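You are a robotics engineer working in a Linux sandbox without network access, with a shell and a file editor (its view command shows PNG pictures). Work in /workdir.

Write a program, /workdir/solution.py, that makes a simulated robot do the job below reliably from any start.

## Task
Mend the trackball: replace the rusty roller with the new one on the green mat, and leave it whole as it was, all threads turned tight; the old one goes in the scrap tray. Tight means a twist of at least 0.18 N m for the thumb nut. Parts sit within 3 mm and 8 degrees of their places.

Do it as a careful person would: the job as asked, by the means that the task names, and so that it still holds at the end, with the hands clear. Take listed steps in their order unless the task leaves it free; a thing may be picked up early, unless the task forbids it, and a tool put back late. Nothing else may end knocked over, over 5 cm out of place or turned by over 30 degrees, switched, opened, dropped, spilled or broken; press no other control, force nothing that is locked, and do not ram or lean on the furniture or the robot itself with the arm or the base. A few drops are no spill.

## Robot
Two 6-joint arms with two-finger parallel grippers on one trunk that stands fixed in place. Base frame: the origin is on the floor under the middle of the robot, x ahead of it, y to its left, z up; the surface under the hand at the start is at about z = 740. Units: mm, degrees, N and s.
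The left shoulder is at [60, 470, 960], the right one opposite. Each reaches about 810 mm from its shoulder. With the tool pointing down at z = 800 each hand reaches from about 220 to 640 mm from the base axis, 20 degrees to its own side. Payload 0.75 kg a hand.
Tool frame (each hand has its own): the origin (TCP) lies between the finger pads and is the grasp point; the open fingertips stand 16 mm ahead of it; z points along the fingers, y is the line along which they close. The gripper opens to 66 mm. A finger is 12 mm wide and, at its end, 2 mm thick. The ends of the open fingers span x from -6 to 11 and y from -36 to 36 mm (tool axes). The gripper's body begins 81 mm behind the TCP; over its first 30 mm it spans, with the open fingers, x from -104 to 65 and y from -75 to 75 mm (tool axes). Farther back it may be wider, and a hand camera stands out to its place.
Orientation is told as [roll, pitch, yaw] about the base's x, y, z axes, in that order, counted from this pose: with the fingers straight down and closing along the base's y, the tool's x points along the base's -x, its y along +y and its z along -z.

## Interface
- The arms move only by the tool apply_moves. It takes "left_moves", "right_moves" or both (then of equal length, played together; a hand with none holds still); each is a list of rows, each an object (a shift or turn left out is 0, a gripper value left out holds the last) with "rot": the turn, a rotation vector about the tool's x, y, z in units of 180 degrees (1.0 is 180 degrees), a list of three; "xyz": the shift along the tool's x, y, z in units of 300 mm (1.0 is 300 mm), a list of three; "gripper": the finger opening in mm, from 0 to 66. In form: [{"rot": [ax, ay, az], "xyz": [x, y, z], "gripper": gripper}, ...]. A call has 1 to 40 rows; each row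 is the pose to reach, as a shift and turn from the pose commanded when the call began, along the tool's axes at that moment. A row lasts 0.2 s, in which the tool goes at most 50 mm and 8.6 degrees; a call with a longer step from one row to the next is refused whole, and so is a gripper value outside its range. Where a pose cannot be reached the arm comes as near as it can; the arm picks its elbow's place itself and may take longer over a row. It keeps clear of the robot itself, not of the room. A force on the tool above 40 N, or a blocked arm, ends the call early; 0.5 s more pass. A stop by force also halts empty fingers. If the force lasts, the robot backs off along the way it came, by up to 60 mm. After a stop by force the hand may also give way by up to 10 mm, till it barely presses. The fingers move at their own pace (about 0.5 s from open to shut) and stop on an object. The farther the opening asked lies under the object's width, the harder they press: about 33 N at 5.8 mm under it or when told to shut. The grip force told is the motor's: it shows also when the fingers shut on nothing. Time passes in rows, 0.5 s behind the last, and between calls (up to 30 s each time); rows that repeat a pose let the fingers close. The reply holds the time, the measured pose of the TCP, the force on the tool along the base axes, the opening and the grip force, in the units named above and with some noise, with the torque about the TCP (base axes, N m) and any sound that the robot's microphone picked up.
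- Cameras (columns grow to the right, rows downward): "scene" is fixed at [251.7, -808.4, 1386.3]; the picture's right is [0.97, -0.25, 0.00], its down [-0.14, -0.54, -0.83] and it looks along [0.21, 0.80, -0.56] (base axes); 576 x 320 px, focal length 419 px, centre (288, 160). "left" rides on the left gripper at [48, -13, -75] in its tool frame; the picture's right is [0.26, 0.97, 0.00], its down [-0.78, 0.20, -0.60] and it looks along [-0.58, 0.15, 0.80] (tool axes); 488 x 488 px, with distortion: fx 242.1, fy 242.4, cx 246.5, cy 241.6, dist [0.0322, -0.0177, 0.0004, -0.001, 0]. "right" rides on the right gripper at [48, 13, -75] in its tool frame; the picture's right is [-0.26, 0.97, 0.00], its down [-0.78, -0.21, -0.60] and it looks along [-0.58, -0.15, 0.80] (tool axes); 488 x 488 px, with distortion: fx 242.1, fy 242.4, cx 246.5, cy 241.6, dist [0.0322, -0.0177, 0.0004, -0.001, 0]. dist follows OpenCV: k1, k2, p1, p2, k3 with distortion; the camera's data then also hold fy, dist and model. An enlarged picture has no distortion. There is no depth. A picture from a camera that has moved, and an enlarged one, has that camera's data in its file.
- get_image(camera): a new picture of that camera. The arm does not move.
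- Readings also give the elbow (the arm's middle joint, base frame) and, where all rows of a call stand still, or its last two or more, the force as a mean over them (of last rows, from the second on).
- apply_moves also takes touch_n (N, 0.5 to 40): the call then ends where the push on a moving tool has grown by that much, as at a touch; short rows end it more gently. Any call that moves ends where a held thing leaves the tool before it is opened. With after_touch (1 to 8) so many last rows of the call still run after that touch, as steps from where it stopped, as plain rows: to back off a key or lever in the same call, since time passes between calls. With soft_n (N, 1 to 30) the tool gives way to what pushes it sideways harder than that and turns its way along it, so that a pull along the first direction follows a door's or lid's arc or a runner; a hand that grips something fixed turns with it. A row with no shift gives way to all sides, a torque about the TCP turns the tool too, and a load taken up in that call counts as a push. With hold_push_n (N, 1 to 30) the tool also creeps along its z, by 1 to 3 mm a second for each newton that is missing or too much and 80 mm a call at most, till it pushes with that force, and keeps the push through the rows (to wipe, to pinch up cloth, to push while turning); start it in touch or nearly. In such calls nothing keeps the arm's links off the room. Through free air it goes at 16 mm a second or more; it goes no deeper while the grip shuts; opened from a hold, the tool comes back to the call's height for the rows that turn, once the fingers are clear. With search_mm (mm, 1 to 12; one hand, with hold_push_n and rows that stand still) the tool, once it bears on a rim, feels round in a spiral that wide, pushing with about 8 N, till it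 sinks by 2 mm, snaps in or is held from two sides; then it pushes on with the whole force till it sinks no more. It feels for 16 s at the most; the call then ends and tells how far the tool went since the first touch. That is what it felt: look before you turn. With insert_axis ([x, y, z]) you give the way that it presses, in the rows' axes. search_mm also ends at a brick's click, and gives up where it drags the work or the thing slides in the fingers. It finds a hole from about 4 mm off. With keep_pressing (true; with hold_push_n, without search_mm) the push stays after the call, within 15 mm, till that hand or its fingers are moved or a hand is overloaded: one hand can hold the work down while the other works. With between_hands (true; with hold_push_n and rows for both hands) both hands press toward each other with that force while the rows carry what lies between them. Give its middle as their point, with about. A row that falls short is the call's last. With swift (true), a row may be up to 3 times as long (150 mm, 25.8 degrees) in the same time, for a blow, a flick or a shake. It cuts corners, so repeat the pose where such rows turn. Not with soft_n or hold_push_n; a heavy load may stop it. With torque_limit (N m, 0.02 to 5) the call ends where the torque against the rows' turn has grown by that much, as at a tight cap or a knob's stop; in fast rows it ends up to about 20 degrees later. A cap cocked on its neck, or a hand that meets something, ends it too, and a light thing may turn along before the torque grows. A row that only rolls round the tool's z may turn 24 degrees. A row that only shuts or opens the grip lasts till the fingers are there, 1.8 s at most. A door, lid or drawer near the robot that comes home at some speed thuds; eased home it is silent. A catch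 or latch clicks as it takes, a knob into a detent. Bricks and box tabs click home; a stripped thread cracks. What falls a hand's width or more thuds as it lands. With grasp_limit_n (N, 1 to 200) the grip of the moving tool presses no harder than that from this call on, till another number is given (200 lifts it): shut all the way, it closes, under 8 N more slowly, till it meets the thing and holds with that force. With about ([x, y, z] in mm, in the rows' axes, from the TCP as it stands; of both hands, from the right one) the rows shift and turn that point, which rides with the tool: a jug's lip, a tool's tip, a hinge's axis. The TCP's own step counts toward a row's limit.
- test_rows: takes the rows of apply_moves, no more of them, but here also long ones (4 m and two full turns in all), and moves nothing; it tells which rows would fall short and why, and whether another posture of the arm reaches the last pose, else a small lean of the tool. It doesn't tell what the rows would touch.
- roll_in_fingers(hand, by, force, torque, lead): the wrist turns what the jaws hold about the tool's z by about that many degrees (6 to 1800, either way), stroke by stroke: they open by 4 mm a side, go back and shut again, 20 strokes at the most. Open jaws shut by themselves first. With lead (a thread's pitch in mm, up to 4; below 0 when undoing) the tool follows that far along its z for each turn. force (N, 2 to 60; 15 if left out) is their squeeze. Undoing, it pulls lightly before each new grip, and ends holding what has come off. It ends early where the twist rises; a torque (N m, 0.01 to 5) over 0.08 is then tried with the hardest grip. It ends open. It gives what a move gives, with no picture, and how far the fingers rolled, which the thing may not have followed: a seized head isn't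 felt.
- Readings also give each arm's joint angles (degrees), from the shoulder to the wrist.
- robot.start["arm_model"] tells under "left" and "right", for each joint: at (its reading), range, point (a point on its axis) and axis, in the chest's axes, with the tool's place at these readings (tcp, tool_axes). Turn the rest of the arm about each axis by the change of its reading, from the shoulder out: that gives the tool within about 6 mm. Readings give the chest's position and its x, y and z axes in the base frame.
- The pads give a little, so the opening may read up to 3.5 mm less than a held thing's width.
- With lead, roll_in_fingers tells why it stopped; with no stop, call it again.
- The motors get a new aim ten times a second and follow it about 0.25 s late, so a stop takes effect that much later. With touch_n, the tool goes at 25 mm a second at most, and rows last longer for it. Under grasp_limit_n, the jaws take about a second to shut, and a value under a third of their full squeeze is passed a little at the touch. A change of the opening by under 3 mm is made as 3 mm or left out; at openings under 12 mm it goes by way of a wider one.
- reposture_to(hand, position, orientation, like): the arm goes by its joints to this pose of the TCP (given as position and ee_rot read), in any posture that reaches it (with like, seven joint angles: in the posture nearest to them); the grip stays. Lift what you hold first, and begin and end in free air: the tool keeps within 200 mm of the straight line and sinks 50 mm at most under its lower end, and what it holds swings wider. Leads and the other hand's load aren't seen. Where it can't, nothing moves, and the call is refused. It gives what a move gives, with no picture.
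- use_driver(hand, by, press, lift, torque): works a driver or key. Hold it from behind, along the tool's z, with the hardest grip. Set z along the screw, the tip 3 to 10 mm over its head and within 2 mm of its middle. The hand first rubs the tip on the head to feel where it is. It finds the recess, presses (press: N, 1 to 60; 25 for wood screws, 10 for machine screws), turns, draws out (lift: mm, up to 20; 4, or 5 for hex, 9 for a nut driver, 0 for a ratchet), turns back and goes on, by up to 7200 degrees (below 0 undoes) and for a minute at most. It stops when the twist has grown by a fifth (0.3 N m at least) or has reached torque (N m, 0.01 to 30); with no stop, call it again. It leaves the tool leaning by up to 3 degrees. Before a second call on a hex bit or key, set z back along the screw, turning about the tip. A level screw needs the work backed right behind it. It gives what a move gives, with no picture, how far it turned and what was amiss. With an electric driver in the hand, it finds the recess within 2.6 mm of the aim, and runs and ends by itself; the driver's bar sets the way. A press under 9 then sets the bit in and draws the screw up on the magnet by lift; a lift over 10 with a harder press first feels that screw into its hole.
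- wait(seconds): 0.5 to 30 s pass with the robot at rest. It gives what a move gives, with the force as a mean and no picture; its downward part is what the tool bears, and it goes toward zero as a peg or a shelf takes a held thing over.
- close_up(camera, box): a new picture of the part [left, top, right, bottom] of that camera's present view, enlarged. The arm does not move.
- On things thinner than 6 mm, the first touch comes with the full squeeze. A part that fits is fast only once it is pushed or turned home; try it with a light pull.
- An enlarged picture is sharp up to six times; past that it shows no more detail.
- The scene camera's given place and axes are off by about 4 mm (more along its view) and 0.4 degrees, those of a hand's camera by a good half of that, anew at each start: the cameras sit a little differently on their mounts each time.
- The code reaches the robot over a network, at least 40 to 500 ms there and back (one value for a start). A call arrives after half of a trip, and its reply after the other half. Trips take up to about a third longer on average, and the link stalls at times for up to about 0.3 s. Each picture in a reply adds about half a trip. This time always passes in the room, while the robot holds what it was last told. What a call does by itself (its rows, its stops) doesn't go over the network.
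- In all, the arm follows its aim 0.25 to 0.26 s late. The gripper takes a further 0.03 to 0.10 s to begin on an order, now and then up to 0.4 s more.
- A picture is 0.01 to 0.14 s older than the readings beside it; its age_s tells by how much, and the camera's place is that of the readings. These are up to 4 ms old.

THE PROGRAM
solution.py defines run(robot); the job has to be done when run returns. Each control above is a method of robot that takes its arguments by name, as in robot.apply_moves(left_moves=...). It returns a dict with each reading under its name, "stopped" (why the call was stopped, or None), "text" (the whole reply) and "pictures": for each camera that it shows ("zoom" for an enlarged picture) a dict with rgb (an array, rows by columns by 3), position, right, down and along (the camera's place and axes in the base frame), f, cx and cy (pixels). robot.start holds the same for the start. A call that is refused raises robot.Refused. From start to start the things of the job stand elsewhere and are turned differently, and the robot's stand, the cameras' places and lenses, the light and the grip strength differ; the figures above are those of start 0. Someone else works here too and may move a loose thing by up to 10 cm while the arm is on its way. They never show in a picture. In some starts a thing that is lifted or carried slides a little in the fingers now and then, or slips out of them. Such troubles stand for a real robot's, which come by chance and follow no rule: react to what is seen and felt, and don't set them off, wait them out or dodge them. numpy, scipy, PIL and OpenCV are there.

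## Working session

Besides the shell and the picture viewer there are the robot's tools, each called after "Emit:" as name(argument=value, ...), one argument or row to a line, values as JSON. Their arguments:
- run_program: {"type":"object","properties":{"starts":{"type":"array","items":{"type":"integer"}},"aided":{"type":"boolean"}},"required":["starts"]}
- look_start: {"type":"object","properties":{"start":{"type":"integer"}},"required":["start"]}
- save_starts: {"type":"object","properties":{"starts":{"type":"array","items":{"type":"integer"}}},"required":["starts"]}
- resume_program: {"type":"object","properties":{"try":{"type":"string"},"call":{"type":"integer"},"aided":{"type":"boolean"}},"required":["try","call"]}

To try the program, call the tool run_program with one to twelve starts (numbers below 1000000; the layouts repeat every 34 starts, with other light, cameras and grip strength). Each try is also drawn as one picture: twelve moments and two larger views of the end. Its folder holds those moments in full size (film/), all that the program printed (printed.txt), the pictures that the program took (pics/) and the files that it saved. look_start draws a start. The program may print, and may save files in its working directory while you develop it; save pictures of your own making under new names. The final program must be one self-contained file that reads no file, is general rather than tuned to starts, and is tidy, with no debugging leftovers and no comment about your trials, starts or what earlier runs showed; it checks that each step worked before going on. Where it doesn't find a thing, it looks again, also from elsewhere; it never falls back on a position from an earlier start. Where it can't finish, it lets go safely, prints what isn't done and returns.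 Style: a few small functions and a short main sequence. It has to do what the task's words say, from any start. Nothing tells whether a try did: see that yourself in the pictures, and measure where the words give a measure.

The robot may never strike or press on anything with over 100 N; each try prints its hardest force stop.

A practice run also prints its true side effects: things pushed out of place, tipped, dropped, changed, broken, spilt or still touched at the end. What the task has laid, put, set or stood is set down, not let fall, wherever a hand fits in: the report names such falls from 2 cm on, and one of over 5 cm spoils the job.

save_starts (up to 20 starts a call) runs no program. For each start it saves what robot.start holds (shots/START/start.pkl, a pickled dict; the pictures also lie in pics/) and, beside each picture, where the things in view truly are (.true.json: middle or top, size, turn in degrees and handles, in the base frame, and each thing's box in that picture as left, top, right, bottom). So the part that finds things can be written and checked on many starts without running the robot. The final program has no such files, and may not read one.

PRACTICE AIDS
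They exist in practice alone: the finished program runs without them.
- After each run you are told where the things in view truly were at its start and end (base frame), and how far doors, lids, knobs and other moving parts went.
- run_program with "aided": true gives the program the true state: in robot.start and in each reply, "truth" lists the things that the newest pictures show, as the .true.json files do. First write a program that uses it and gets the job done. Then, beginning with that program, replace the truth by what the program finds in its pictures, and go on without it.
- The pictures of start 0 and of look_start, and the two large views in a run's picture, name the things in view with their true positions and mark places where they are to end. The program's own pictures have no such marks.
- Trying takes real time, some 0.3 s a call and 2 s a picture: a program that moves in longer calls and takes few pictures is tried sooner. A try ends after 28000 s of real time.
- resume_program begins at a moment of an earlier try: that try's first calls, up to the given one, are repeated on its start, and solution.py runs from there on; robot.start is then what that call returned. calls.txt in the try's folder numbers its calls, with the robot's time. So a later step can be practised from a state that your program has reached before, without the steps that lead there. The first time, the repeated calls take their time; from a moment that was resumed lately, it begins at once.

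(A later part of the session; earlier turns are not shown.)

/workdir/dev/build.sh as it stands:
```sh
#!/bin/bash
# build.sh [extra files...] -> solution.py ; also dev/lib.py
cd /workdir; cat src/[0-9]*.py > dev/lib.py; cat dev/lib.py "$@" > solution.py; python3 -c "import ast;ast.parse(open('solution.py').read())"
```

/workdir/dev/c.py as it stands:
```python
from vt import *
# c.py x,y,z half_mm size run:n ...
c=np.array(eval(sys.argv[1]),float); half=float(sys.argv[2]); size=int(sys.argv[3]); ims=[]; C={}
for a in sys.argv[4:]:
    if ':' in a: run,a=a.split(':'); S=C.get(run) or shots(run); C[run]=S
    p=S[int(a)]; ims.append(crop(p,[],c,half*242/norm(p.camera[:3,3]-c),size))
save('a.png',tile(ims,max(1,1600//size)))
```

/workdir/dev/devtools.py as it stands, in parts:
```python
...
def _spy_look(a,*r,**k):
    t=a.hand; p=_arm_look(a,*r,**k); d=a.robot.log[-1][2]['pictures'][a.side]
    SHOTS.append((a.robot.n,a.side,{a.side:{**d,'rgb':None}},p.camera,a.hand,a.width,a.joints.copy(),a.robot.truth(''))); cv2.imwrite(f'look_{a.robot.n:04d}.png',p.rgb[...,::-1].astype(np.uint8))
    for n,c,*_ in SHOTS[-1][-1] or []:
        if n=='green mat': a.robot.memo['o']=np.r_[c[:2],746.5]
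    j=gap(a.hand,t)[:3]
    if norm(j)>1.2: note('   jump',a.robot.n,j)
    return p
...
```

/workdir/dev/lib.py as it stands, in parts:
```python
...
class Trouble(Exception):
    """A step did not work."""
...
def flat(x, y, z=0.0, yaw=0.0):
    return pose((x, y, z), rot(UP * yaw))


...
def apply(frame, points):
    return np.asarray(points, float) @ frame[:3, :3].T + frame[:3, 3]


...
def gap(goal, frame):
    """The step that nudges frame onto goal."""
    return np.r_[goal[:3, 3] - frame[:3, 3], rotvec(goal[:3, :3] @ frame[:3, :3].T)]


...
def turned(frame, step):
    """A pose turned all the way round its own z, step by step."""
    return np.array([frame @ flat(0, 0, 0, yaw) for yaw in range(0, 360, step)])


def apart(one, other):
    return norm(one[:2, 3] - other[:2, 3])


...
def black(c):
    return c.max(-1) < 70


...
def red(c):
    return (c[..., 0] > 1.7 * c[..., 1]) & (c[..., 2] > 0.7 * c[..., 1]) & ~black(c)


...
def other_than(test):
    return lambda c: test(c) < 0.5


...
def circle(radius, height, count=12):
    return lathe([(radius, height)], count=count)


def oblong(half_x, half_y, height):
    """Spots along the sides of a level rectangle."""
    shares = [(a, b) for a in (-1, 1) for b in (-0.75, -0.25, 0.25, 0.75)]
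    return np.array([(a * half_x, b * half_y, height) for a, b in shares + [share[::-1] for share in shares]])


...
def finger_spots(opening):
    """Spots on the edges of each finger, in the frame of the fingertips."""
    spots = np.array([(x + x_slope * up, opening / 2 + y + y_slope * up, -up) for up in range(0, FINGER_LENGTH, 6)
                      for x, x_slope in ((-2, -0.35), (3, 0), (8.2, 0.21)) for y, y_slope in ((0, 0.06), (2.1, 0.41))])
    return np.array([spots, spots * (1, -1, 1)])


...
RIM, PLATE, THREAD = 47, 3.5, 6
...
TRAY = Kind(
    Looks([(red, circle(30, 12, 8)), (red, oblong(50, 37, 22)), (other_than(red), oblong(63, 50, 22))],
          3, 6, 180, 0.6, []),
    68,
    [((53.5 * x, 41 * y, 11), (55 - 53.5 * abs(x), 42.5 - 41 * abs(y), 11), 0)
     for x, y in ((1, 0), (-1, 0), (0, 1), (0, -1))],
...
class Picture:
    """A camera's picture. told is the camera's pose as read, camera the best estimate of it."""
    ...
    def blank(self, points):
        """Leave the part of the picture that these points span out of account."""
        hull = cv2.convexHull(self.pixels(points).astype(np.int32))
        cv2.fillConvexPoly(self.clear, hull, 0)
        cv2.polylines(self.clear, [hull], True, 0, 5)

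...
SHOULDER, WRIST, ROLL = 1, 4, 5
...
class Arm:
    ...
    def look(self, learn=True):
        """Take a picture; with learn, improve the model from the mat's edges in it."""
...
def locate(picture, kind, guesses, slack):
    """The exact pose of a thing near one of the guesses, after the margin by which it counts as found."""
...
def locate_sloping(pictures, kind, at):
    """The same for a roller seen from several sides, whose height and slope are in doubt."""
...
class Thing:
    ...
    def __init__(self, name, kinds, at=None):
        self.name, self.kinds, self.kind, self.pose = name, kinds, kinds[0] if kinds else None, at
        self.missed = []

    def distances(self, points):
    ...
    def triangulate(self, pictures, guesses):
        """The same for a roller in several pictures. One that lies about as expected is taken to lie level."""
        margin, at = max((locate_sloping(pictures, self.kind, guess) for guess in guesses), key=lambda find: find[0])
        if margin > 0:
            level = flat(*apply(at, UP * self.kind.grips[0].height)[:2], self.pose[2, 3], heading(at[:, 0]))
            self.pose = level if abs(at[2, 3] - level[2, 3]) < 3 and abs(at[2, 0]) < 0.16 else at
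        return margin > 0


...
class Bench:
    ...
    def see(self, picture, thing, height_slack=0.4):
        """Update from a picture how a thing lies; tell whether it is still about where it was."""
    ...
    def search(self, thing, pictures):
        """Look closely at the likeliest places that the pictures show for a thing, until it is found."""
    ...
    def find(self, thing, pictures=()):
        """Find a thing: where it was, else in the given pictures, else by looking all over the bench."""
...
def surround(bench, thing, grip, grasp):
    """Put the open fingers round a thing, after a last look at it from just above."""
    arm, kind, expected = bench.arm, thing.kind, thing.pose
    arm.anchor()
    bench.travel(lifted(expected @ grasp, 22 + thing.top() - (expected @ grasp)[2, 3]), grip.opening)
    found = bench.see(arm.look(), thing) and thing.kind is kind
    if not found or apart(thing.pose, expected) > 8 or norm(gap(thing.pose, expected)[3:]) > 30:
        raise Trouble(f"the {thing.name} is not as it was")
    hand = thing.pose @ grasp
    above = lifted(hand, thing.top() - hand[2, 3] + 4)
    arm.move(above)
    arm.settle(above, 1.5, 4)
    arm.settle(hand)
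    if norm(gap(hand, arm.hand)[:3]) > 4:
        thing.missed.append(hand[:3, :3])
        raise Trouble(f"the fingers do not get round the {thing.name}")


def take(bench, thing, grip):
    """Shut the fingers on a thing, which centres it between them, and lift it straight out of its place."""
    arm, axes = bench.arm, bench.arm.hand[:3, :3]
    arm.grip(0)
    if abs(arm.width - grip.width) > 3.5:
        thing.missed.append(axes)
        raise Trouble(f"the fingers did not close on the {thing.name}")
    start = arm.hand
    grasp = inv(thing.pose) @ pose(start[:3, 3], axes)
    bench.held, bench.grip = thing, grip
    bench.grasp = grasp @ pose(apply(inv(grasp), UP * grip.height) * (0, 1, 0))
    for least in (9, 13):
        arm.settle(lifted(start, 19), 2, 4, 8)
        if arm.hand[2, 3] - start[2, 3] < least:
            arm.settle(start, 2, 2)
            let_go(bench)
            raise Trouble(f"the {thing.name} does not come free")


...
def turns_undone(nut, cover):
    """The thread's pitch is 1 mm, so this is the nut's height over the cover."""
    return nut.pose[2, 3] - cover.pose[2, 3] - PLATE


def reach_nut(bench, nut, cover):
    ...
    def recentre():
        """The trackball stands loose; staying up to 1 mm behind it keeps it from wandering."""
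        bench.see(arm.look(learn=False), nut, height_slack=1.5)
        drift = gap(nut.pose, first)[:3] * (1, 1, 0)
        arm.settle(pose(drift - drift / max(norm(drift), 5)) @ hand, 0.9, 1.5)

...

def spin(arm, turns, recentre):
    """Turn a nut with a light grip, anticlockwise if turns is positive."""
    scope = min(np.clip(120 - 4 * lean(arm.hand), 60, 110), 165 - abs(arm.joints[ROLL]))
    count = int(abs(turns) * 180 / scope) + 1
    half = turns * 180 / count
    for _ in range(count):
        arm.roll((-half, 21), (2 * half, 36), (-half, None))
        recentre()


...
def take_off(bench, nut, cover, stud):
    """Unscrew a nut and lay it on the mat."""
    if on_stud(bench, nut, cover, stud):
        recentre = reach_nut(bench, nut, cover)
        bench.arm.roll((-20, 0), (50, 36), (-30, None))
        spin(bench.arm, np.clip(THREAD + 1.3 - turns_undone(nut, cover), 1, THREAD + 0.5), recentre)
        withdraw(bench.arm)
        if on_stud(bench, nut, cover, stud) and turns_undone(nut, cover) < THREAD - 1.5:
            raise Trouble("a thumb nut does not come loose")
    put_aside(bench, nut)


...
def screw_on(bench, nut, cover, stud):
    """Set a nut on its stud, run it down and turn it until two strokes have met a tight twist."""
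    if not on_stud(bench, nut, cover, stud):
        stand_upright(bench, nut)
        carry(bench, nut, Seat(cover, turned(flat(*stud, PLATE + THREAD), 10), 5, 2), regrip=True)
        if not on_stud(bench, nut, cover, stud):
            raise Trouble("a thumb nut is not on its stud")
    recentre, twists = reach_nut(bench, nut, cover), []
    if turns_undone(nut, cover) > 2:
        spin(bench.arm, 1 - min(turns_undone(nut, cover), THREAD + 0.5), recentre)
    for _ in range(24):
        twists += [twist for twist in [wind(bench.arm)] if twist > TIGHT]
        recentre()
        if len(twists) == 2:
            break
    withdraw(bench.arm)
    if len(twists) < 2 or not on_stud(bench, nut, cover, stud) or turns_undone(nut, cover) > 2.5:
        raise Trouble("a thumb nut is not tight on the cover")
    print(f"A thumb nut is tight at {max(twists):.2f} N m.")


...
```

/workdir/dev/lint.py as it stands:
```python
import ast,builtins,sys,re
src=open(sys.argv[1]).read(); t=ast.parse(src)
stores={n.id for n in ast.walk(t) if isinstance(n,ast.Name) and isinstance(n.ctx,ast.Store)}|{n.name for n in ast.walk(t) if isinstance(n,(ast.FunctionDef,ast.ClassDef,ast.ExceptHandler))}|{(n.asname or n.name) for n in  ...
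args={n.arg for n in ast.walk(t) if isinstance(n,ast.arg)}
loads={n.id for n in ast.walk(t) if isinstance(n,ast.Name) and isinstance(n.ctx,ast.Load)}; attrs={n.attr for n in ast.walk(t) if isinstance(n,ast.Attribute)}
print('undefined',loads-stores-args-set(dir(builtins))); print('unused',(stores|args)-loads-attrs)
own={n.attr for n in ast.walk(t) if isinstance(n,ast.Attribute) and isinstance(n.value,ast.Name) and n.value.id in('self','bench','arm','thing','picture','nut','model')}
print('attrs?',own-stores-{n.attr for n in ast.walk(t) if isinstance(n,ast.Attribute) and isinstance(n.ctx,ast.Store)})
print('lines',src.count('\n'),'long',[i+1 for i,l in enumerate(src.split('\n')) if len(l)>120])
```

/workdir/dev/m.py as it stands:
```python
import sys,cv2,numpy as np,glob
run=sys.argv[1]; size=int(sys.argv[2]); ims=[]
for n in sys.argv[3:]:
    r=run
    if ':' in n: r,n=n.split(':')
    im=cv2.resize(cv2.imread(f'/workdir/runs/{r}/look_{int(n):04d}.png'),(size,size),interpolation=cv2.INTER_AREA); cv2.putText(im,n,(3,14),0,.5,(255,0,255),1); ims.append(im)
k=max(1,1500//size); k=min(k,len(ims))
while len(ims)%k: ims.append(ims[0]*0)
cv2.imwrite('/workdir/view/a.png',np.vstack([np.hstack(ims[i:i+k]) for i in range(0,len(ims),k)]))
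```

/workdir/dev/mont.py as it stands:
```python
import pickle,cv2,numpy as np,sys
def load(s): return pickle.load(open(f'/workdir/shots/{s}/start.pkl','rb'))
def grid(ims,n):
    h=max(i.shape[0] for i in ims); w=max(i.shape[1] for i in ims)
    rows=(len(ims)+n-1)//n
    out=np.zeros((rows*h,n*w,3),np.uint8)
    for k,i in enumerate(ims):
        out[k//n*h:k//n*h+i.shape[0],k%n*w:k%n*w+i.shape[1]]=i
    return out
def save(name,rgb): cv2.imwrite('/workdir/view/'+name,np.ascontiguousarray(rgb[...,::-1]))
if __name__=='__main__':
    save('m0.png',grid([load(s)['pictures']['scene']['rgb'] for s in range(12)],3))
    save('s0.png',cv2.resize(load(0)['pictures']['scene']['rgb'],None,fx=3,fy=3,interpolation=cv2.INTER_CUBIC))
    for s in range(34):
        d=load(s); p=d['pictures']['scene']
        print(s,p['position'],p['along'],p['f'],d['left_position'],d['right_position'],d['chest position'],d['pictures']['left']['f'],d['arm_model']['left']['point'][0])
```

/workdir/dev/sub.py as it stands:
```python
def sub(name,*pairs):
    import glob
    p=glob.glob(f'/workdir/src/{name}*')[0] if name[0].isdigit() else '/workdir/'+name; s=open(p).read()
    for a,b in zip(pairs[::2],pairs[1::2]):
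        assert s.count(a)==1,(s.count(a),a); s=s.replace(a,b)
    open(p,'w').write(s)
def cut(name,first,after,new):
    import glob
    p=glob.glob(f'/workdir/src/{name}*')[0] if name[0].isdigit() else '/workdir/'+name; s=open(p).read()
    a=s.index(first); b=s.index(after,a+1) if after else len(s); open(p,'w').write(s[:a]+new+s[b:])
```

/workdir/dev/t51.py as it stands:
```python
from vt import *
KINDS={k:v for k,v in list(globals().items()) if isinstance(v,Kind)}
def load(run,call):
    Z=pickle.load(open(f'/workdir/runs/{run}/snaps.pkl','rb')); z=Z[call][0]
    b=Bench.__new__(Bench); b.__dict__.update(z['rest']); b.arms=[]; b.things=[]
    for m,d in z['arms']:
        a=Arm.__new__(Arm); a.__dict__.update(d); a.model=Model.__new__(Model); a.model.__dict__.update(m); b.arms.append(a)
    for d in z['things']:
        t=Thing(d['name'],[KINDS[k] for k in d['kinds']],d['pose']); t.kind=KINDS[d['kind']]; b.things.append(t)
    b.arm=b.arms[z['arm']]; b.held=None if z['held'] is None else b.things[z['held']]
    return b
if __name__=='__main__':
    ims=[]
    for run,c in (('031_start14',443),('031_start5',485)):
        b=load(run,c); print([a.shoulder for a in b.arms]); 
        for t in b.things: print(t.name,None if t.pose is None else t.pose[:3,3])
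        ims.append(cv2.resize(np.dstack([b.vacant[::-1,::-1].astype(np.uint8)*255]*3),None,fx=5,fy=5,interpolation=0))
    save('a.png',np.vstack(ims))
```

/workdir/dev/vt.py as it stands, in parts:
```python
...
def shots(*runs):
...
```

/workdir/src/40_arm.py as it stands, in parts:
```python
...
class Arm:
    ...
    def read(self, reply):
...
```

View /workdir/view/a.png

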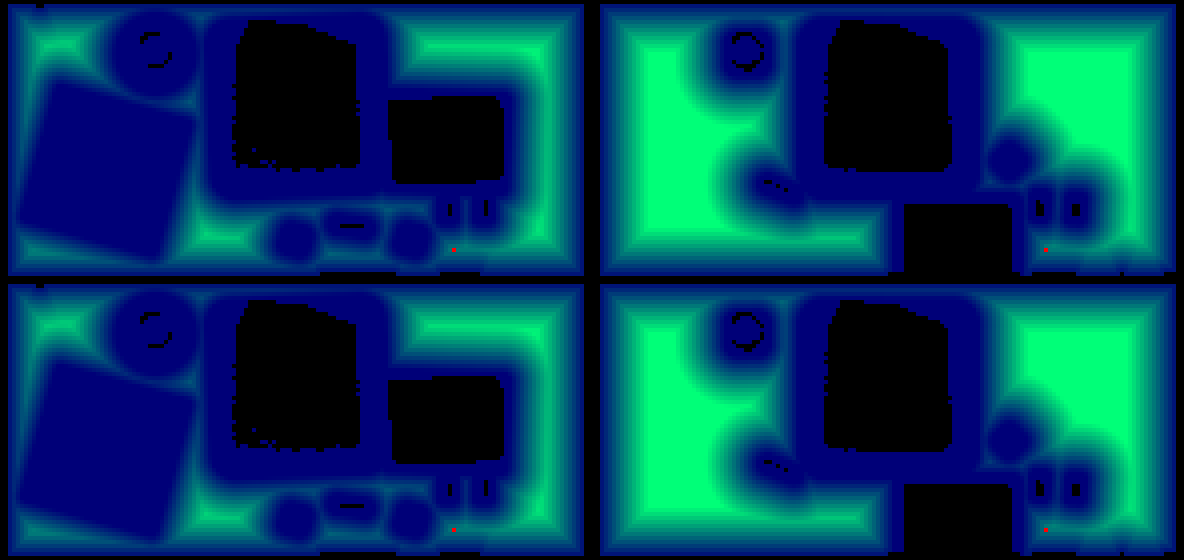

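```bash
cd /workdir; grep '^   !' runs/039_start38/notes.txt | cut -c1-200 | head -5; python3 - <<'E'
import glob,re,numpy as np
R={}
for f in glob.glob('/workdir/runs/03[3-9]_*/notes.txt'):
    for l in open(f):
        if l.startswith('  tri'):
            m=max(float(x) for x in re.findall(r'(-?\d\.\d\d) z',l)); a,b=[np.array(x.split(),float) for x in re.findall(r'\[(.*?)\]',l)][:2] if l.count('[')>1 else (None,None)
            if a is None: continue
            d=np.linalg.norm(a[:2]-b[:2]); k=l.split()[2]
            R.setdefault((k,d<6,a[2]>7),[]).append((m,f.split('/')[3][1:]+':'+l.split()[1]))
for k,v in sorted(R.items()):
    v.sort(); print(k,len(v),v[:6] if k[1] else v[-6:],np.median([x[0] for x in v]))
E
sed -n '/TROUBLE 1264/,/TROUBLE 1405/p' runs/039_start41/notes.txt | grep -v "cover\|jump" | cut -c1-140; grep -B8 "TROUBLE 1264" runs/039_start41/notes.txt | cut -c1-140
```

```text
   ! 75 ['heard: thud']
('new', np.False_, np.False_) 7 [(-0.4, '33_start4:535'), (-0.34, '39_start38:497'), (-0.2, '33_start19:609'), (-0.03, '39_start38:776'), (0.0, '39_start38:758'), (0.06, '39_start38:736')] -0.2
('new', np.False_, np.True_) 15 [(0.03, '39_start38:642'), (0.03, '39_start38:696'), (0.04, '39_start38:540'), (0.05, '39_start38:559'), (0.05, '39_start38:786'), (0.11, '39_start38:520')] 0.02
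('new', np.True_, np.False_) 92 [(0.01, '33_start4:586'), (0.02, '33_start4:568'), (0.05, '33_start4:549'), (0.06, '36_start57:408'), (0.09, '36_start57:54'), (0.12, '33_start26:55')] 0.45
('new', np.True_, np.True_) 52 [(0.15, '36_start63:464'), (0.17, '35_start60:668'), (0.18, '33_start4:681'), (0.18, '35_start39:609'), (0.18, '36_start42:525'), (0.18, '39_start41:740')] 0.26
('rusty', np.False_, np.False_) 6 [(-0.4, '33_start27:570'), (-0.4, '35_start64:400'), (-0.4, '35_start64:415'), (-0.34, '36_start98:457'), (-0.34, '36_start98:465'), (-0.34, '39_start41:529')] -0.37
('rusty', np.True_, np.False_) 64 [(0.14, '33_start26:601'), (0.14, '35_start61:472'), (0.18, '33_start24:541'), (0.19, '33_start19:557'), (0.19, '33_start1:446'), (0.19, '33_start32:494')] 0.29
('rusty', np.True_, np.True_) 54 [(0.32, '36_start41:498'), (0.33, '33_start32:416'), (0.34, '33_start0:396'), (0.34, '33_start33:391'), (0.34, '36_start41:542'), (0.34, '36_start41:565')] 0.39
TROUBLE 1264 the left arm was stopped: stopped in row 2 (left hand): the held thing left the tool; the commanded pose is now the measured on
free_hand 1264 l
  meas 1275 thumb nut none true [ 18.  -51.   63.5] -147.0 90
  meas 1277 thumb nut none true [ 18.  -51.   63.5] -147.0 90
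  meas 1279 thumb nut none true [ 18.  -51.   63.5] -147.0 90
stand_upright 1279 thumb nut l
put_aside 1279 thumb nut l
  see 1281 thumb nut NUT NOT FOUND true [ 18.  -51.   63.5] -147.0 90
  see 1283 thumb nut NUT NOT FOUND true [ 18.  -51.   63.5] -147.0 90
  see 1285 thumb nut NUT NOT FOUND true [ 18.  -51.   63.5] -147.0 90
  see 1289 thumb nut NUT NOT FOUND true [ 18.  -51.   63.5] -147.0 90
  see 1292 thumb nut NUT NOT FOUND true [ 18.  -51.   63.5] -147.0 90
  see 1295 thumb nut NUT NOT FOUND true [ 18.  -51.   63.5] -147.0 90
  see 1299 thumb nut NUT NOT FOUND true [ 18.  -51.   63.5] -147.0 90
  see 1301 thumb nut NUT NOT FOUND true [ 18.  -51.   63.5] -147.0 90
  see 1303 thumb nut NUT NOT FOUND true [ 18.  -51.   63.5] -147.0 90
  see 1311 thumb nut NUT NOT FOUND true [ 18.  -51.   63.5] -147.0 90
  see 1313 thumb nut NUT NOT FOUND true [ 18.  -51.   63.5] -147.0 90
  see 1315 thumb nut NUT NOT FOUND true [ 18.  -51.   63.5] -147.0 90
  see 1321 thumb nut NUT_ON_EDGE [ 17.9 -49.5  51.6 -57.5] true [ 18.  -51.   63.5] -147.0 90
  -> left cost 10.5 save 1.8 [ 0.9  0.   6.3 -0.  -9.   0. ]
surround 1323 thumb nut l
  see 1326 thumb nut NUT_ON_EDGE [ 17.5 -49.4  52.  -58.3] true [ 18.  -51.   63.5] -147.0 90
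  settle 1328 +14 () [-0.3  0.9 -2.   0.1  0.2  0.1]
take 1342 thumb nut l
  width 24.3 grasp [ 0.2 -0.   4.4 -0.1 -8.8  0.1]
set_down 1347 l
  settle 1351 +12 (2,) [ 0.3 -0.7  1.7 -0.3 -0.2 -0. ]
  see 1374 thumb nut NUT_ON_EDGE [-100.7  -14.7   -0.   -57.9] true [-100.   -16.    13.5] -149.0 90
  -> left cost 56.0 save 45.4 [  1.   -0.1  10.2  -4.  -27.    0. ]
surround 1376 thumb nut l
  see 1380 thumb nut NUT_ON_EDGE [-101.   -14.5    0.8  117.8] true [-100.   -16.    13.5] -149.0 90
TROUBLE 1380 the thumb nut is not as it was
free_hand 1380 l
  meas 1392 thumb nut none true [-100.   -16.    13.5] -149.0 90
  meas 1395 thumb nut none true [-100.   -16.    13.5] -149.0 90
  meas 1397 thumb nut none true [-100.   -16.    13.5] -149.0 90
stand_upright 1397 thumb nut l
put_aside 1397 thumb nut l
  see 1399 thumb nut NUT_ON_EDGE [-100.8  -14.6    0.8  -58.7] true [-100.   -16.    13.5] -149.0 90
  -> left cost 54.4 save 45.2 [  1.8   0.    8.7  -0.  -27.    0. ]
surround 1401 thumb nut l
  see 1405 thumb nut NUT_ON_EDGE [-101.   -14.     1.8  121.1] true [-100.   -16.    13.5] -149.0 90
TROUBLE 1405 the thumb nut is not as it was
  see 1212 thumb nut  NOT FOUND true [ 18.  -51.   63.5] -147.0 90
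   wind 1227 -0.12
  see 1228 thumb nut  NOT FOUND true [ 18.  -51.   63.5] -147.0 90
   wind 1241 -0.08
  see 1242 thumb nut  NOT FOUND true [ 18.  -51.   63.5] -147.0 90
   wind 1257 -0.05
  see 1258 thumb nut  NOT FOUND true [ 19.  -51.   63.5] -147.0 90
   ! 1264 ['stopped in row 2 (left hand): the held thing left the tool; the commanded pose is now the measured one']
TROUBLE 1264 the left arm was stopped: stopped in row 2 (left hand): the held thing left the tool; the commanded pose is now the measured on
```

```bash
cd /workdir; awk '/^screw_on/{c++} c==2' runs/039_start41/notes.txt | grep -v "cover\|jump" | sed -n '9,34p' | cut -c1-140; cd dev; python3 c.py -100,-15,12 24 300 039_start41:1374 1380 1399 1405 1429
```

```text
  see 1035 thumb nut NUT [-101.1    2.1   -0.1   -1.1] true [-102.     3.     7.5] 171.0 0
take 1040 thumb nut l
  width 23.8 grasp [  0.5  -0.6   6.5 -16.4 -13.3 -51.9]
set_down 1046 l
  hold 1050 None [  0.2  -0.7   5.9 -16.5 -13.1 -51.9] at [ 79.1 -43.2  74.1] true [ 78.  -43.   81.5] -176.0 1
  hold 1052 None [  0.5  -1.    5.6 -16.6 -13.2 -52.2] at [ 78.7 -42.9  73.9] true [ 78.  -43.   80.5] -176.0 1
  meas 1072 thumb nut [ 80.5 -44.9  56.8   1.2] true [ 80.  -45.   63.5] -176.0 0
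  -> left cost 24.1 save 0.0 [  0.8  -0.6   6.4 -13.9 -15.9 -41.9]
surround 1072 thumb nut l
  see 1075 thumb nut  [ 80.4 -45.1  56.7   1.8] true [ 80.  -45.   63.5] -176.0 0
spin 1091 l
  see 1093 thumb nut  NOT FOUND true [ 76.  -47.   64.5] 78.0 37
  see 1096 thumb nut  NOT FOUND true [ 76.  -21.   62.5] 32.0 90
  see 1109 thumb nut  NOT FOUND true [ 79.  -15.   62.5] 24.0 90
  see 1112 thumb nut  NOT FOUND true [ 54.  -26.   63.5] 35.0 90
  see 1124 thumb nut  NOT FOUND true [ 18.  -51.   63.5] -145.0 90
  see 1136 thumb nut  NOT FOUND true [ 18.  -51.   63.5] -145.0 90
  see 1139 thumb nut  NOT FOUND true [ 18.  -51.   63.5] -145.0 90
  see 1143 thumb nut  NOT FOUND true [ 18.  -51.   63.5] -145.0 90
  see 1150 thumb nut  NOT FOUND true [ 18.  -51.   63.5] -145.0 90
  see 1162 thumb nut  NOT FOUND true [ 18.  -51.   63.5] -146.0 90
  see 1164 thumb nut  NOT FOUND true [ 18.  -51.   63.5] -146.0 90
  see 1171 thumb nut  NOT FOUND true [ 18.  -51.   63.5] -146.0 90
  see 1174 thumb nut  NOT FOUND true [ 18.  -51.   63.5] -146.0 90
  see 1176 thumb nut  NOT FOUND true [ 18.  -51.   63.5] -146.0 90
   wind 1191 -0.03
```

View /workdir/view/a.png

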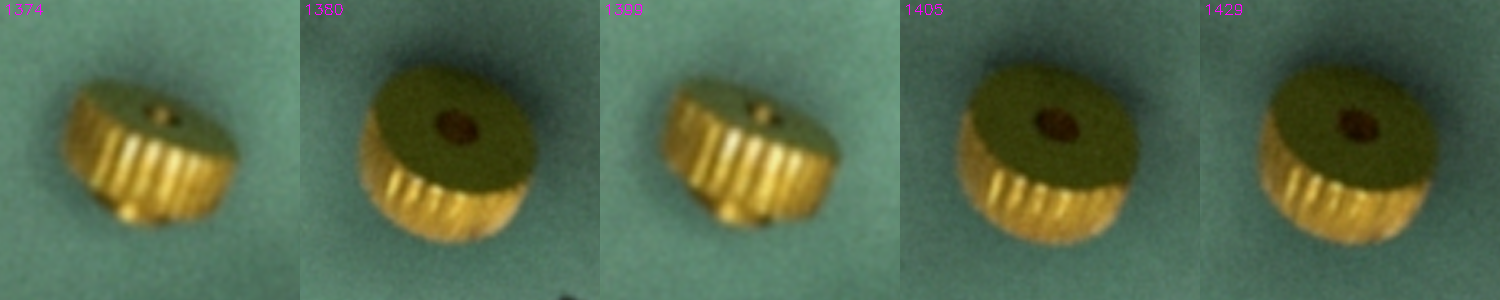

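```bash
cd /workdir; cat > dev/t75.py <<'E'
import glob,re,pickle,sys,numpy as np
from scipy.spatial.transform import Rotation as R
rows=[]
for f in sorted(glob.glob('/workdir/runs/0%s_*/notes.txt'%sys.argv[1])):
    L=open(f).read().split('\n'); d=f[:-9]; P=None; on=False
    for i,l in enumerate(L):
        if l.startswith('screw_on'): on=True
        if on and l.startswith('spin'):
            n=int(l.split()[1])
            def tr(l): m=re.search(r'true \[(.*?)\] (\S+) (\S+)',l); return np.array(m.group(1).split(),float),float(m.group(2)),float(m.group(3))
            try:
                before=tr([x for x in L[:i] if x.startswith('  see') and 'nut' in x][-1]); after=[tr(x) for x in L[i:i+12] if x.startswith('  see') and 'nut' in x][:2]
            except Exception: continue
            if P is None: P={p[0]:p for p in pickle.load(open(d+'path.pkl','rb'))}; C=pickle.load(open(d+'log.pkl','rb'))[1]
            H=P[n][2] if n in P else P[n-1][2]; rws=list(C[n][1].values())[0]; a=[r['rot'][2]*180 for r in rws if 'gripper' in r]
            lean=np.degrees(np.arccos(-H[2,2])); sw=[np.degrees(np.arcsin((H[:3,:3]@R.from_euler('z',x,degrees=True).as_matrix())[2,1])) for x in (a[0],0,a[1])]
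            rows.append((lean,d.split('/')[3][1:],n,np.round(sw),round(a[1]-a[0]),(after[0][1]-before[1])%360-360,[x[2] for x in after],before[0][2]))
rows.sort(key=lambda r:-r[0])
print(len(rows))
for r in rows:
    if r[0]>float(sys.argv[2]) or max(r[6])>3: print('%.0f'%r[0],*r[1:])
E
python3 dev/t75.py '3[1-9]' 9
```

```text
121
21 31_start7 882 [-18.  -0.  18.] 116 -116.0 [0.0, 0.0] 63.5
21 39_start44 1028 [-18.   0.  18.] 118 -118.0 [0.0, 0.0] 63.5
21 35_start59 961 [-18.  -0.  18.] 114 -107.0 [0.0, 0.0] 63.5
21 39_start41 1091 [-18.  -0.  18.] 118 -106.0 [37.0, 90.0] 63.5
21 35_start58 957 [-18.   0.  18.] 117 -120.0 [0.0, 0.0] 63.5
19 33_start26 1084 [-16.  -0.  16.] 118 -114.0 [0.0, 0.0] 63.5
18 35_start60 1061 [-15.   0.  15.] 114 -109.0 [0.0, 0.0] 63.5
18 32_start26 1312 [-15.   0.  15.] 115 -109.0 [0.0, 0.0] 63.5
18 32_start25 960 [-15.  -0.  15.] 116 -113.0 [0.0, 0.0] 63.5
18 32_start24 907 [-15.   0.  15.] 112 -111.0 [0.0, 0.0] 63.5
15 36_start51 920 [-13.   0.  13.] 116 -110.0 [0.0, 0.0] 63.5
15 35_start49 1028 [-13.   0.  13.] 119 -114.0 [0.0, 0.0] 63.5
15 35_start46 883 [-13.  -0.  13.] 118 -115.0 [0.0, 0.0] 63.5
13 32_start22 1011 [-11.   0.  12.] 130 -118.0 [0.0, 0.0] 63.5
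12 33_start19 1052 [-11.   0.  11.] 133 -126.0 [0.0, 0.0] 63.5
12 31_start5 983 [-11.   0.  11.] 133 -126.0 [0.0, 0.0] 63.5
12 35_start61 867 [-11.   0.  11.] 135 -127.0 [0.0, 0.0] 63.5
12 32_start12 923 [-11.  -0.  11.] 135 -137.0 [0.0, 0.0] 63.5
12 35_start39 1030 [-11.   0.  11.] 134 -125.0 [0.0, 0.0] 63.5
12 33_start32 1002 [-11.  -0.  11.] 135 -124.0 [0.0, 0.0] 63.5
12 39_start71 850 [-11.  -0.  11.] 138 -128.0 [0.0, 0.0] 63.5
12 39_start87 945 [-11.  -0.  11.] 135 -123.0 [0.0, 0.0] 63.5
12 31_start12 835 [-11.   0.  11.] 141 -135.0 [0.0, 0.0] 63.5
12 33_start0 1025 [-11.   0.  11.] 134 -125.0 [0.0, 0.0] 63.5
12 39_start68 891 [-11.   0.  11.] 141 -145.0 [0.0, 0.0] 63.5
12 33_start4 1258 [-11.  -0.  11.] 139 -136.0 [0.0, 0.0] 63.5
12 33_start3 885 [-11.  -0.  11.] 136 -129.0 [0.0, 0.0] 63.5
12 31_start30 906 [-11.   0.  11.] 135 -130.0 [0.0, 0.0] 63.5
12 32_start21 848 [-11.   0.  11.] 142 -128.0 [0.0, 0.0] 63.5
12 35_start65 872 [-11.   0.  11.] 139 -141.0 [0.0, 0.0] 63.5
12 33_start20 950 [-11.   0.  11.] 143 -138.0 [0.0, 0.0] 63.5
12 36_start40 892 [-11.  -0.  11.] 136 -119.0 [0.0, 0.0] 63.5
12 31_start17 878 [-11.   0.  11.] 137 -131.0 [0.0, 0.0] 63.5
12 32_start14 917 [-11.   0.  11.] 139 -126.0 [0.0, 0.0] 63.5
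12 35_start48 966 [-11.   0.  11.] 141 -130.0 [0.0, 0.0] 63.5
12 39_start66 1017 [-11.  -0.  11.] 140 -131.0 [0.0, 0.0] 63.5
10 33_start33 1018 [-9.  0.  9.] 155 -152.0 [0.0, 0.0] 63.5
9 33_start31 1059 [-9. -0.  9.] 158 -159.0 [0.0, 0.0] 63.5
9 36_start98 877 [-9.  0.  9.] 159 -154.0 [0.0, 0.0] 63.5
9 32_start28 1119 [-9.  0.  9.] 164 -167.0 [0.0, 0.0] 63.5
```

```bash
cd /workdir; cat > dev/t76.py <<'E'
import glob,re,pickle,sys,numpy as np
rows=[];nf=tot=0
def tr(l): m=re.search(r'true \[(.*?)\] (\S+) (\S+)',l); return np.array(m.group(1).split(),float),float(m.group(2)),float(m.group(3))
for f in sorted(glob.glob('/workdir/runs/0%s_*/notes.txt'%sys.argv[1])):
    L=open(f).read().split('\n'); d=f[:-9]; P=None; on=False
    for i,l in enumerate(L):
        if l.startswith('screw_on'): on=True
        if l.startswith('spin'):
            n=int(l.split()[1]); S=[]
            for x in L[i+1:]:
                if not x.startswith(' ') or 'cover' in x: break
                if x.startswith('  see'): S.append(x)
            try: T=[tr([x for x in L[:i] if x.startswith('  see') and 'nut' in x][-1])]+[tr(x) for x in S]
            except Exception: continue
            for x,t in zip(S,T[1:]):
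                tot+=1
                if 'NOT' in x and t[2]<5: nf+=1; print('miss',d[-12:],x[:70])
            if on: continue
            if P is None: P={p[0]:p for p in pickle.load(open(d+'path.pkl','rb'))}
            H=P[n][2] if n in P else P[n-1][2]; lean=np.degrees(np.arccos(-H[2,2]))
            turns=sum((b[1]-a[1]+20)%360-20 for a,b in zip(T,T[1:]))/360
            rows.append((lean,d.split('/')[3][1:],n,len(S),round(turns,2),[t[2] for t in T[-3:]]))
rows.sort(key=lambda r:-r[0]); print(len(rows),nf,tot,np.percentile([r[4] for r in rows],[0,5,50,100]))
for r in rows:
    if r[0]>float(sys.argv[2]) or max(r[5])>3: print('%.0f'%r[0],*r[1:])
E
python3 dev/t76.py '3[5-9]' 11
```

```text
71 0 2215 [1.   6.35 6.55 6.79]
21 39_start44 176 20 6.6 [0.0, 35.0, 0.0]
21 39_start41 168 20 6.74 [0.0, 0.0, 0.0]
21 35_start59 177 20 6.57 [0.0, 0.0, 0.0]
21 36_start44 174 20 6.59 [0.0, 0.0, 31.0]
21 36_start41 187 20 6.66 [0.0, 0.0, 0.0]
18 35_start60 181 20 6.74 [0.0, 0.0, 0.0]
18 35_start58 172 20 6.7 [0.0, 0.0, 0.0]
15 39_start38 175 20 6.75 [0.0, 0.0, 0.0]
15 35_start46 177 20 6.73 [0.0, 0.0, 0.0]
15 36_start51 176 20 6.75 [0.0, 0.0, 0.0]
15 35_start49 174 20 6.72 [0.0, 0.0, 0.0]
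12 35_start39 182 17 6.52 [0.0, 0.0, 0.0]
12 39_start71 185 17 6.43 [0.0, 0.0, 0.0]
12 39_start68 179 17 6.37 [0.0, 0.0, 0.0]
12 35_start61 180 17 6.29 [0.0, 0.0, 0.0]
12 36_start40 181 17 6.36 [0.0, 0.0, 0.0]
12 35_start64 172 17 6.33 [0.0, 0.0, 0.0]
12 35_start48 189 17 6.47 [0.0, 0.0, 0.0]
12 39_start66 184 17 6.34 [0.0, 0.0, 0.0]
12 39_start87 181 16 6.79 [0.0, 0.0, 0.0]
```

```bash
cd /workdir; PYTHONPATH=dev python3 - <<'E'
from sub import *
sub('50','''        self.missed = []
''','''        self.missed, self.false_alarms = [], 0
''','''        """The same for a roller in several pictures. One that lies about as expected is taken to lie level."""
        margin, at = max((locate_sloping(pictures, self.kind, guess) for guess in guesses), key=lambda find: find[0])
''','''        """The same for a roller in several pictures. One that lies about as expected is taken to lie level."""
        margin, at = max((locate_sloping(pictures, self.kind, guess) for guess in guesses), key=lambda find: find[0])
        margin -= 0.06 * np.clip(self.false_alarms - 1, 0, 2)
''')
sub('70','''    found = bench.see(arm.look(), thing) and thing.kind is kind
    if not found or apart(thing.pose, expected) > 8 or norm(gap(thing.pose, expected)[3:]) > 30:
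''','''    found = bench.see(arm.look(), thing) and thing.kind is kind
    thing.pose = min(turned(thing.pose, 180), key=lambda at: norm(gap(at, expected)))
    if not found or apart(thing.pose, expected) > 8 or norm(gap(thing.pose, expected)[3:]) > 30:
        thing.false_alarms += 1
''','''    bench.held, bench.grip = thing, grip
''','''    bench.held, bench.grip, thing.false_alarms = thing, grip, 0
''')
sub('80','''        bench.see(arm.look(learn=False), nut, height_slack=1.5)
''','''        if not bench.see(arm.look(learn=False), nut, height_slack=1.5):
            raise Trouble("a thumb nut has left its stud")
''','''def spin(arm, turns, recentre):
    """Turn a nut with a light grip, anticlockwise if turns is positive."""
    scope = min(np.clip(120 - 4 * lean(arm.hand), 60, 110), 165 - abs(arm.joints[ROLL]))
    count = int(abs(turns) * 180 / scope) + 1
''','''def spin(arm, turns, recentre, loose=False):
    """Turn a nut with a light grip, anticlockwise if turns is positive.

    A leaning hand rocks the nut, so it takes shorter strokes, most of all at the loose end of the thread.
    """
    scope = 360 / (lean(arm.hand) + 1) if loose else max(120 - 4 * lean(arm.hand), 60)
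    count = int(abs(turns) * 180 / min(scope, 110, 165 - abs(arm.joints[ROLL]))) + 1
''','''        spin(bench.arm, np.clip(THREAD + 1.3 - turns_undone(nut, cover), 1, THREAD + 0.5), recentre)
''','''        spin(bench.arm, np.clip(THREAD + 0.5 - turns_undone(nut, cover), 0.1, THREAD - 0.3), recentre)
        spin(bench.arm, 0.8, recentre, loose=True)
''','''    if turns_undone(nut, cover) > 2:
        spin(bench.arm, 1 - min(turns_undone(nut, cover), THREAD + 0.5), recentre)
''','''    turns = min(turns_undone(nut, cover), THREAD + 0.5)
    if turns > 2:
        spin(bench.arm, -0.4, recentre, loose=True)
        spin(bench.arm, 1.4 - turns, recentre)
''')
E
dev/build.sh dev/devtools.py; python3 dev/lint.py dev/lib.py; grep -B12 -A3 "TROUBLE \(511\|562\|610\)" runs/039_start41/notes.txt | grep -v "jump" | cut -c1-130 | awk '!s[$0]++' | head -50;  grep -B5 -A2 "TROUBLE" runs/039_start63/notes.txt | cut -c1-130
```

```text
undefined set()
unused {'run', '_', '__init__'}
attrs? set()
lines 1425 long []
  see 465 rusty roller  [  16.8   23.4   15.8 -149.9] true [17.  23.  22.5] 32.0 11
  tri 465 rusty roller 0.35 z15.2 s0; -> [  17.3   23.5   15.8   -0.     0.  -149.4] true [17.  23.  22.5] 32.0 11
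  -> left cost 41.8 save 38.0 [ -0.5   0.    5.3  -0.   24.  180. ]
  -> left cost 14.4 save 10.8 [ -0.6   0.    3.7  -0.   12.  180. ]
surround 475 rusty roller l
  see 479 rusty roller  [  17.7   23.4   15.8 -147.4] true [17.  23.  22.5] 32.0 11
take 486 rusty roller l
  width 10.7 grasp [ -1.3  -0.    3.6  -0.   12.2 179.9]
set_down 493 l
  -> right cost 2.6 save 0.2 [ 0.  0.  4. -0.  0.  0.]
surround 507 rusty roller r
  see 511 rusty roller  NOT FOUND true [-103.  -226.     7.5] -98.0 134
TROUBLE 511 the rusty roller is not as it was
free_hand 511 r
bring 518 rusty roller r
  see 521 scrap tray  [  -3.4 -149.7    0.   -92. ] true [  -3.  -150.    11.5] -87.0 0
--
  tri 539 rusty roller 0.33 z1.6 s-1; -> [-103.  -225.9    0.    -0.     0.    81.5] true [-103.  -226.     7.5] -98.0 134
  -> right cost 2.1 save 0.2 [ 0.  0.  4. -0.  0.  0.]
surround 539 rusty roller r
  see 544 rusty roller  [-102.4 -225.3    0.    81.5] true [-103.  -226.     7.5] -98.0 134
take 551 rusty roller r
  width 10.7 grasp [ 0.4 -0.   2.9 -0.  -0.4 -0. ]
set_down 557 r
  hold 560 None [ 0.4 -0.   2.9 -0.  -0.4 -0. ] at [  -3.6 -151.7   31.7] true [  -4.  -152.    39.5] -122.0 147
  see 560 scrap tray  [  -4.7 -153.5    0.   -90. ] true [  -3.  -150.    11.5] -87.0 0
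  hold 562 None [ 0.4 -0.   2.9 -0.  -0.4 -0. ] at [  -5.4 -153.9   12.9] true [  -6.  -154.    20.5] -120.0 147
  see 562 scrap tray  NOT FOUND true [  -3.  -150.    11.5] -87.0 0
TROUBLE 562 the scrap tray is not where it was
free_hand 562 r
  -> right cost 0.7 save 0.0 [ 0.4 -0.   2.9 -0.  -0.4 -0. ]
set_down 565 r
  see 588 rusty roller  [-110.9 -159.2    0.    57.8] true [-111.  -158.     6.5] -120.0 146
  tri 588 rusty roller 0.46 z0.7 s-1; -> [-110.9 -158.5    0.    -0.     0.    59.8] true [-111.  -158.     6.5] -120.0 146
  -> right cost 1.7 save 0.1 [ 0.  0.  4. -0.  0.  0.]
surround 588 rusty roller r
  see 593 rusty roller  [-110.3 -157.8    0.    59.8] true [-111.  -158.     6.5] -120.0 146
take 599 rusty roller r
  width 10.7 grasp [ 1.1  0.   5.2  0.  -0.1  0.2]
set_down 605 r
  hold 608 None [ 1.1  0.   5.2  0.  -0.1  0.2] at [  -5.6 -154.1   32.9] true [-86.  -55.    7.5] -99.0 10
  see 608 scrap tray  [  -7.8 -153.4    0.   -88. ] true [  -3.  -150.    11.5] -87.0 0
  hold 610 None [ 1.1  0.   5.2  0.  -0.1  0.2] at [  -6.9 -154.8   14.5] true [  -7.  -154.    21.5] -118.0 145
  see 610 scrap tray  NOT FOUND true [  -3.  -150.    11.5] -87.0 0
TROUBLE 610 the scrap tray is not where it was
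free_hand 610 r
  -> right cost 0.0 save 0.0 [ 1.1  0.   5.2  0.  -0.1  0.2]
set_down 612 r
  hold 973 None [  0.2  -0.1   4.3  -0.2  -0.2 -39.8] at [ 70.7 -43.2  72.3] true [-21.   52.   57.5] 48.0 0
  see 973 cover  [26.7  3.8 47.2 -0.7] true [26.   3.  52.5] -91.0 0
  hold 975 None [  0.2  -0.1   4.3  -0.2  -0.2 -39.8] at [ 70.5 -42.8  69.1] true [-21.   52.   57.5] 48.0 0
  see 975 cover  [26.9  3.8 47.2 -0.7] true [26.   3.  52.5] -91.0 0
  settle 984 +21 (0.8,) [ 0.7 -0.3  6.8 -1.  -1.1 -0.1]
TROUBLE 1005 the thumb nut does not go down into its place
free_hand 1005 l
  -> left cost 2.0 save 0.0 [  0.2  -0.1   4.3  -0.2  -0.2 -39.8]
```

```bash
cd /workdir; cat dev/t60.py; cat dev/vt.py | head -30; python3 dev/m.py 039_start41 380 560 562 608 610
```

```text
# replay of see calls
from vt import *
import re,collections,lib
from t51 import load
M=collections.defaultdict(list); last=[]
_l=lib.locate
def spy(*a): r=_l(*a); last.append(r[0]); return r
lib.locate=spy
for run in sys.argv[1:]:
    S=shots(run); t=open(f'/workdir/runs/{run}/notes.txt').read()
    for n,name,k,v in re.findall(r'see (\d+) ([a-z ]+?) +([A-Z_]*) ?\[(.*?)\]',t):
        v=[float(x) for x in v.split()]
        if len(v)!=4: continue
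        kind={'cover':COVER,'case':CASE,'ball':BALL,'thumb nut':NUT,'ball ring':RING,'scrap tray':TRAY,'new roller':STEEL_ROLLER,'rusty roller':RUSTY_ROLLER,'cradle':CRADLE}[name]
        th=Thing(name,[NUT,NUT_OVERTURNED,NUT_ON_EDGE] if k else [kind],flat(*v)); last.clear(); ok=B().see(S[int(n)],th)
        M[name].append(max(last))
        if not ok or apart(th.pose,flat(*v))>(3 if kind is TRAY else 1): print(run,n,name,k,v,ok,th.pose[:3,3],'%.2f'%max(last))
for k,v in M.items(): print(k,len(v),np.percentile(v,[0,5,50]))
import sys,pickle,glob; sys.path.insert(0,'/workdir/dev')
from lib import *
from mont import grid as tile, save
np.set_printoptions(precision=2,suppress=True,linewidth=200)
def shots(*runs):
    out={}
    for r in runs:
        f=min(glob.glob(f'/workdir/runs/{r}*/shots.pkl'),key=len)
        for n,side,pics,cam,tcp,w,*more in pickle.load(open(f,'rb')):
            if pics[side]['rgb'] is None: pics[side]['rgb']=cv2.imread(f.replace('shots.pkl','look_%04d.png'%n))[...,::-1]
            p=Picture(pics[side]); p.camera=cam; p.tcp=tcp; p.width=w; p.side=side; p.n=n; p.more=more; out[n]=p
            H=p.hand=tcp if more else tcp@TIPS
            for f_ in finger_spots(w): p.blank(apply(H,f_))
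    return out
def crop(p,solids,centre=None,half=50,size=400,dots=(),reach=2):
    if centre is None: centre=solids[0].corners.mean(0)
    c=p.pixels(np.array(centre,float)) if len(centre)==3 else np.array(centre,float); k=size/2/half
    M=np.array([[k,0,size/2-k*c[0]],[0,k,size/2-k*c[1]]]); im=cv2.warpAffine(p.rgb,M,(size,size),flags=cv2.INTER_CUBIC).clip(0,255).astype(np.uint8)
    def dot(us,col):
        for u in us: cv2.circle(im,tuple((16*((u-c)*k+size/2)).astype(int).tolist()),16,col,-1,cv2.LINE_AA,4)
    for s in solids:
        dot(p.pixels(outline(s,p.camera[:3,3])[0]),(255,0,255))
        if reach: dot(p.edges(s,p.camera,reach)[1],(0,255,255))
    if len(dots): dot(p.pixels(np.array(dots,float)),(255,0,0))
    cv2.putText(im,str(getattr(p,'n','')),(3,14),0,.5,(255,0,255),1)
    return im
def ps(T): return np.r_[T[:3,3],rotvec(T[:3,:3])]
from scipy.optimize import least_squares
def polydist(p,s,cam,found):
    P,T=outline(s._replace(spacing=min(s.spacing,.5)),cam[:3,3]); u=p.pixels(P,cam); t=p.pixels(P+.05*T,cam)-u; t/=norm(t,axis=1,keepdims=True)+1e-12
```

View /workdir/view/a.png

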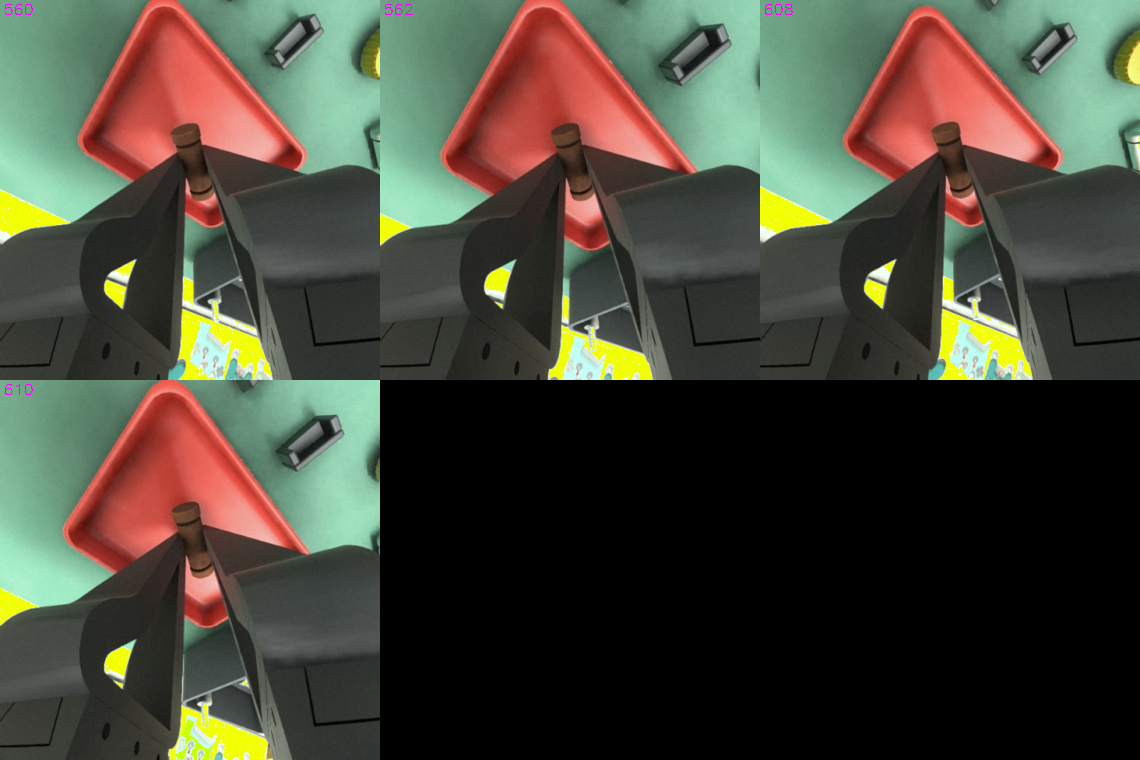

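```bash
cd /workdir; sed -i 's/p.rgb\[...,::-1\].astype(np.uint8)/p.rgb[...,::-1].clip(0,255).astype(np.uint8)/' dev/devtools.py; cat > dev/t77.py <<'E'
from vt import *
import re,lib
out=[]
def mk(k): return lambda c:(c[..., 0] > k * c[..., 1]) & (c[..., 2] > 0.7 * c[..., 1]) & ~black(c)
kinds=[]
for k in (1.7,1.4):
    r=mk(k); kinds.append(TRAY._replace(looks=TRAY.looks._replace(marks=[(r, circle(30, 12, 8)), (r, oblong(50, 37, 22)), (other_than(r), oblong(63, 50, 22))])))
for d in sorted(glob.glob('/workdir/runs/03[69]_*')):
    t=open(d+'/notes.txt').read(); S={s[0]:s for s in pickle.load(open(d+'/shots.pkl','rb'))}
    for n,v,y in re.findall(r'see (\d+) scrap tray .*true \[(.*?)\] (\S+)',t):
        n,side,pics,cam,H,w,*_=S[int(n)]; pics[side]['rgb']=cv2.imread(d+'/look_%04d.png'%n)[...,::-1]; p=Picture(pics[side]); p.camera=cam
        for f_ in finger_spots(w): p.blank(apply(H,f_))
        v=[float(x) for x in v.split()]; at=flat(v[0],v[1],0,float(y))
        o=[locate(p,k,[at],0) for k in kinds]
        out.append((w,o[0][0],o[1][0],apart(o[0][1],at),apart(o[1][1],at)))
out=np.array(out)
for m in (out[:,0]>30,out[:,0]<30): print(m.sum()); print(np.percentile(out[m],[0,5,50,100],axis=0))
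E
cd dev; python3 t77.py
```

```text
121
[[65.5   0.26  0.3   0.07  0.06]
 [65.5   0.34  0.36  0.15  0.16]
 [65.9   0.39  0.39  0.84  0.74]
 [66.1   0.4   0.4   3.77  4.74]]
46
[[10.4  -0.1   0.06  0.58  0.53]
 [10.5  -0.    0.08  0.7   0.8 ]
 [10.7   0.14  0.16  2.95  2.92]
 [10.8   0.19  0.22  5.4   5.1 ]]
```

```bash
cd /workdir; PYTHONPATH=dev python3 - <<'E'
from sub import *
sub('20','(c[..., 0] > 1.7 * c[..., 1])','(c[..., 0] > 1.4 * c[..., 1])')
sub('25','          3, 6, 180, 0.6, []),','          3, 6, 180, 0.5, []),')
E
dev/build.sh dev/devtools.py; python3 dev/lint.py dev/lib.py; python3 - <<'E'
import json,glob
o={}
for n in range(34):
    for cam in ('scene','left','right'):
        t=json.load(open(f'/workdir/shots/{n}/pics/000_{cam}.true.json')); t=t if isinstance(t,list) else [e for v in t.values() if isinstance(v,list) for e in v]
        for e in t:
            if e.get('name')=='green mat': c=tuple(e['centre'][:2])
    o.setdefault(c,[]).append(n)
for k in sorted(o): print(k,o[k])
E
```

```text
undefined set()
unused {'run', '_', '__init__'}
attrs? set()
lines 1425 long []
(365.0, -20.0) [1, 2]
(415.0, -20.0) [11]
(415.0, 30.0) [4, 12, 15, 28]
(415.0, 80.0) [0, 6, 14, 19, 20, 21, 22, 27, 31, 32]
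(415.0, 130.0) [9, 16, 18]
(415.0, 180.0) [23, 29]
(465.0, 80.0) [7, 10, 24, 25, 26]
(465.0, 130.0) [3, 5, 17, 30]
(465.0, 180.0) [8, 13, 33]
```

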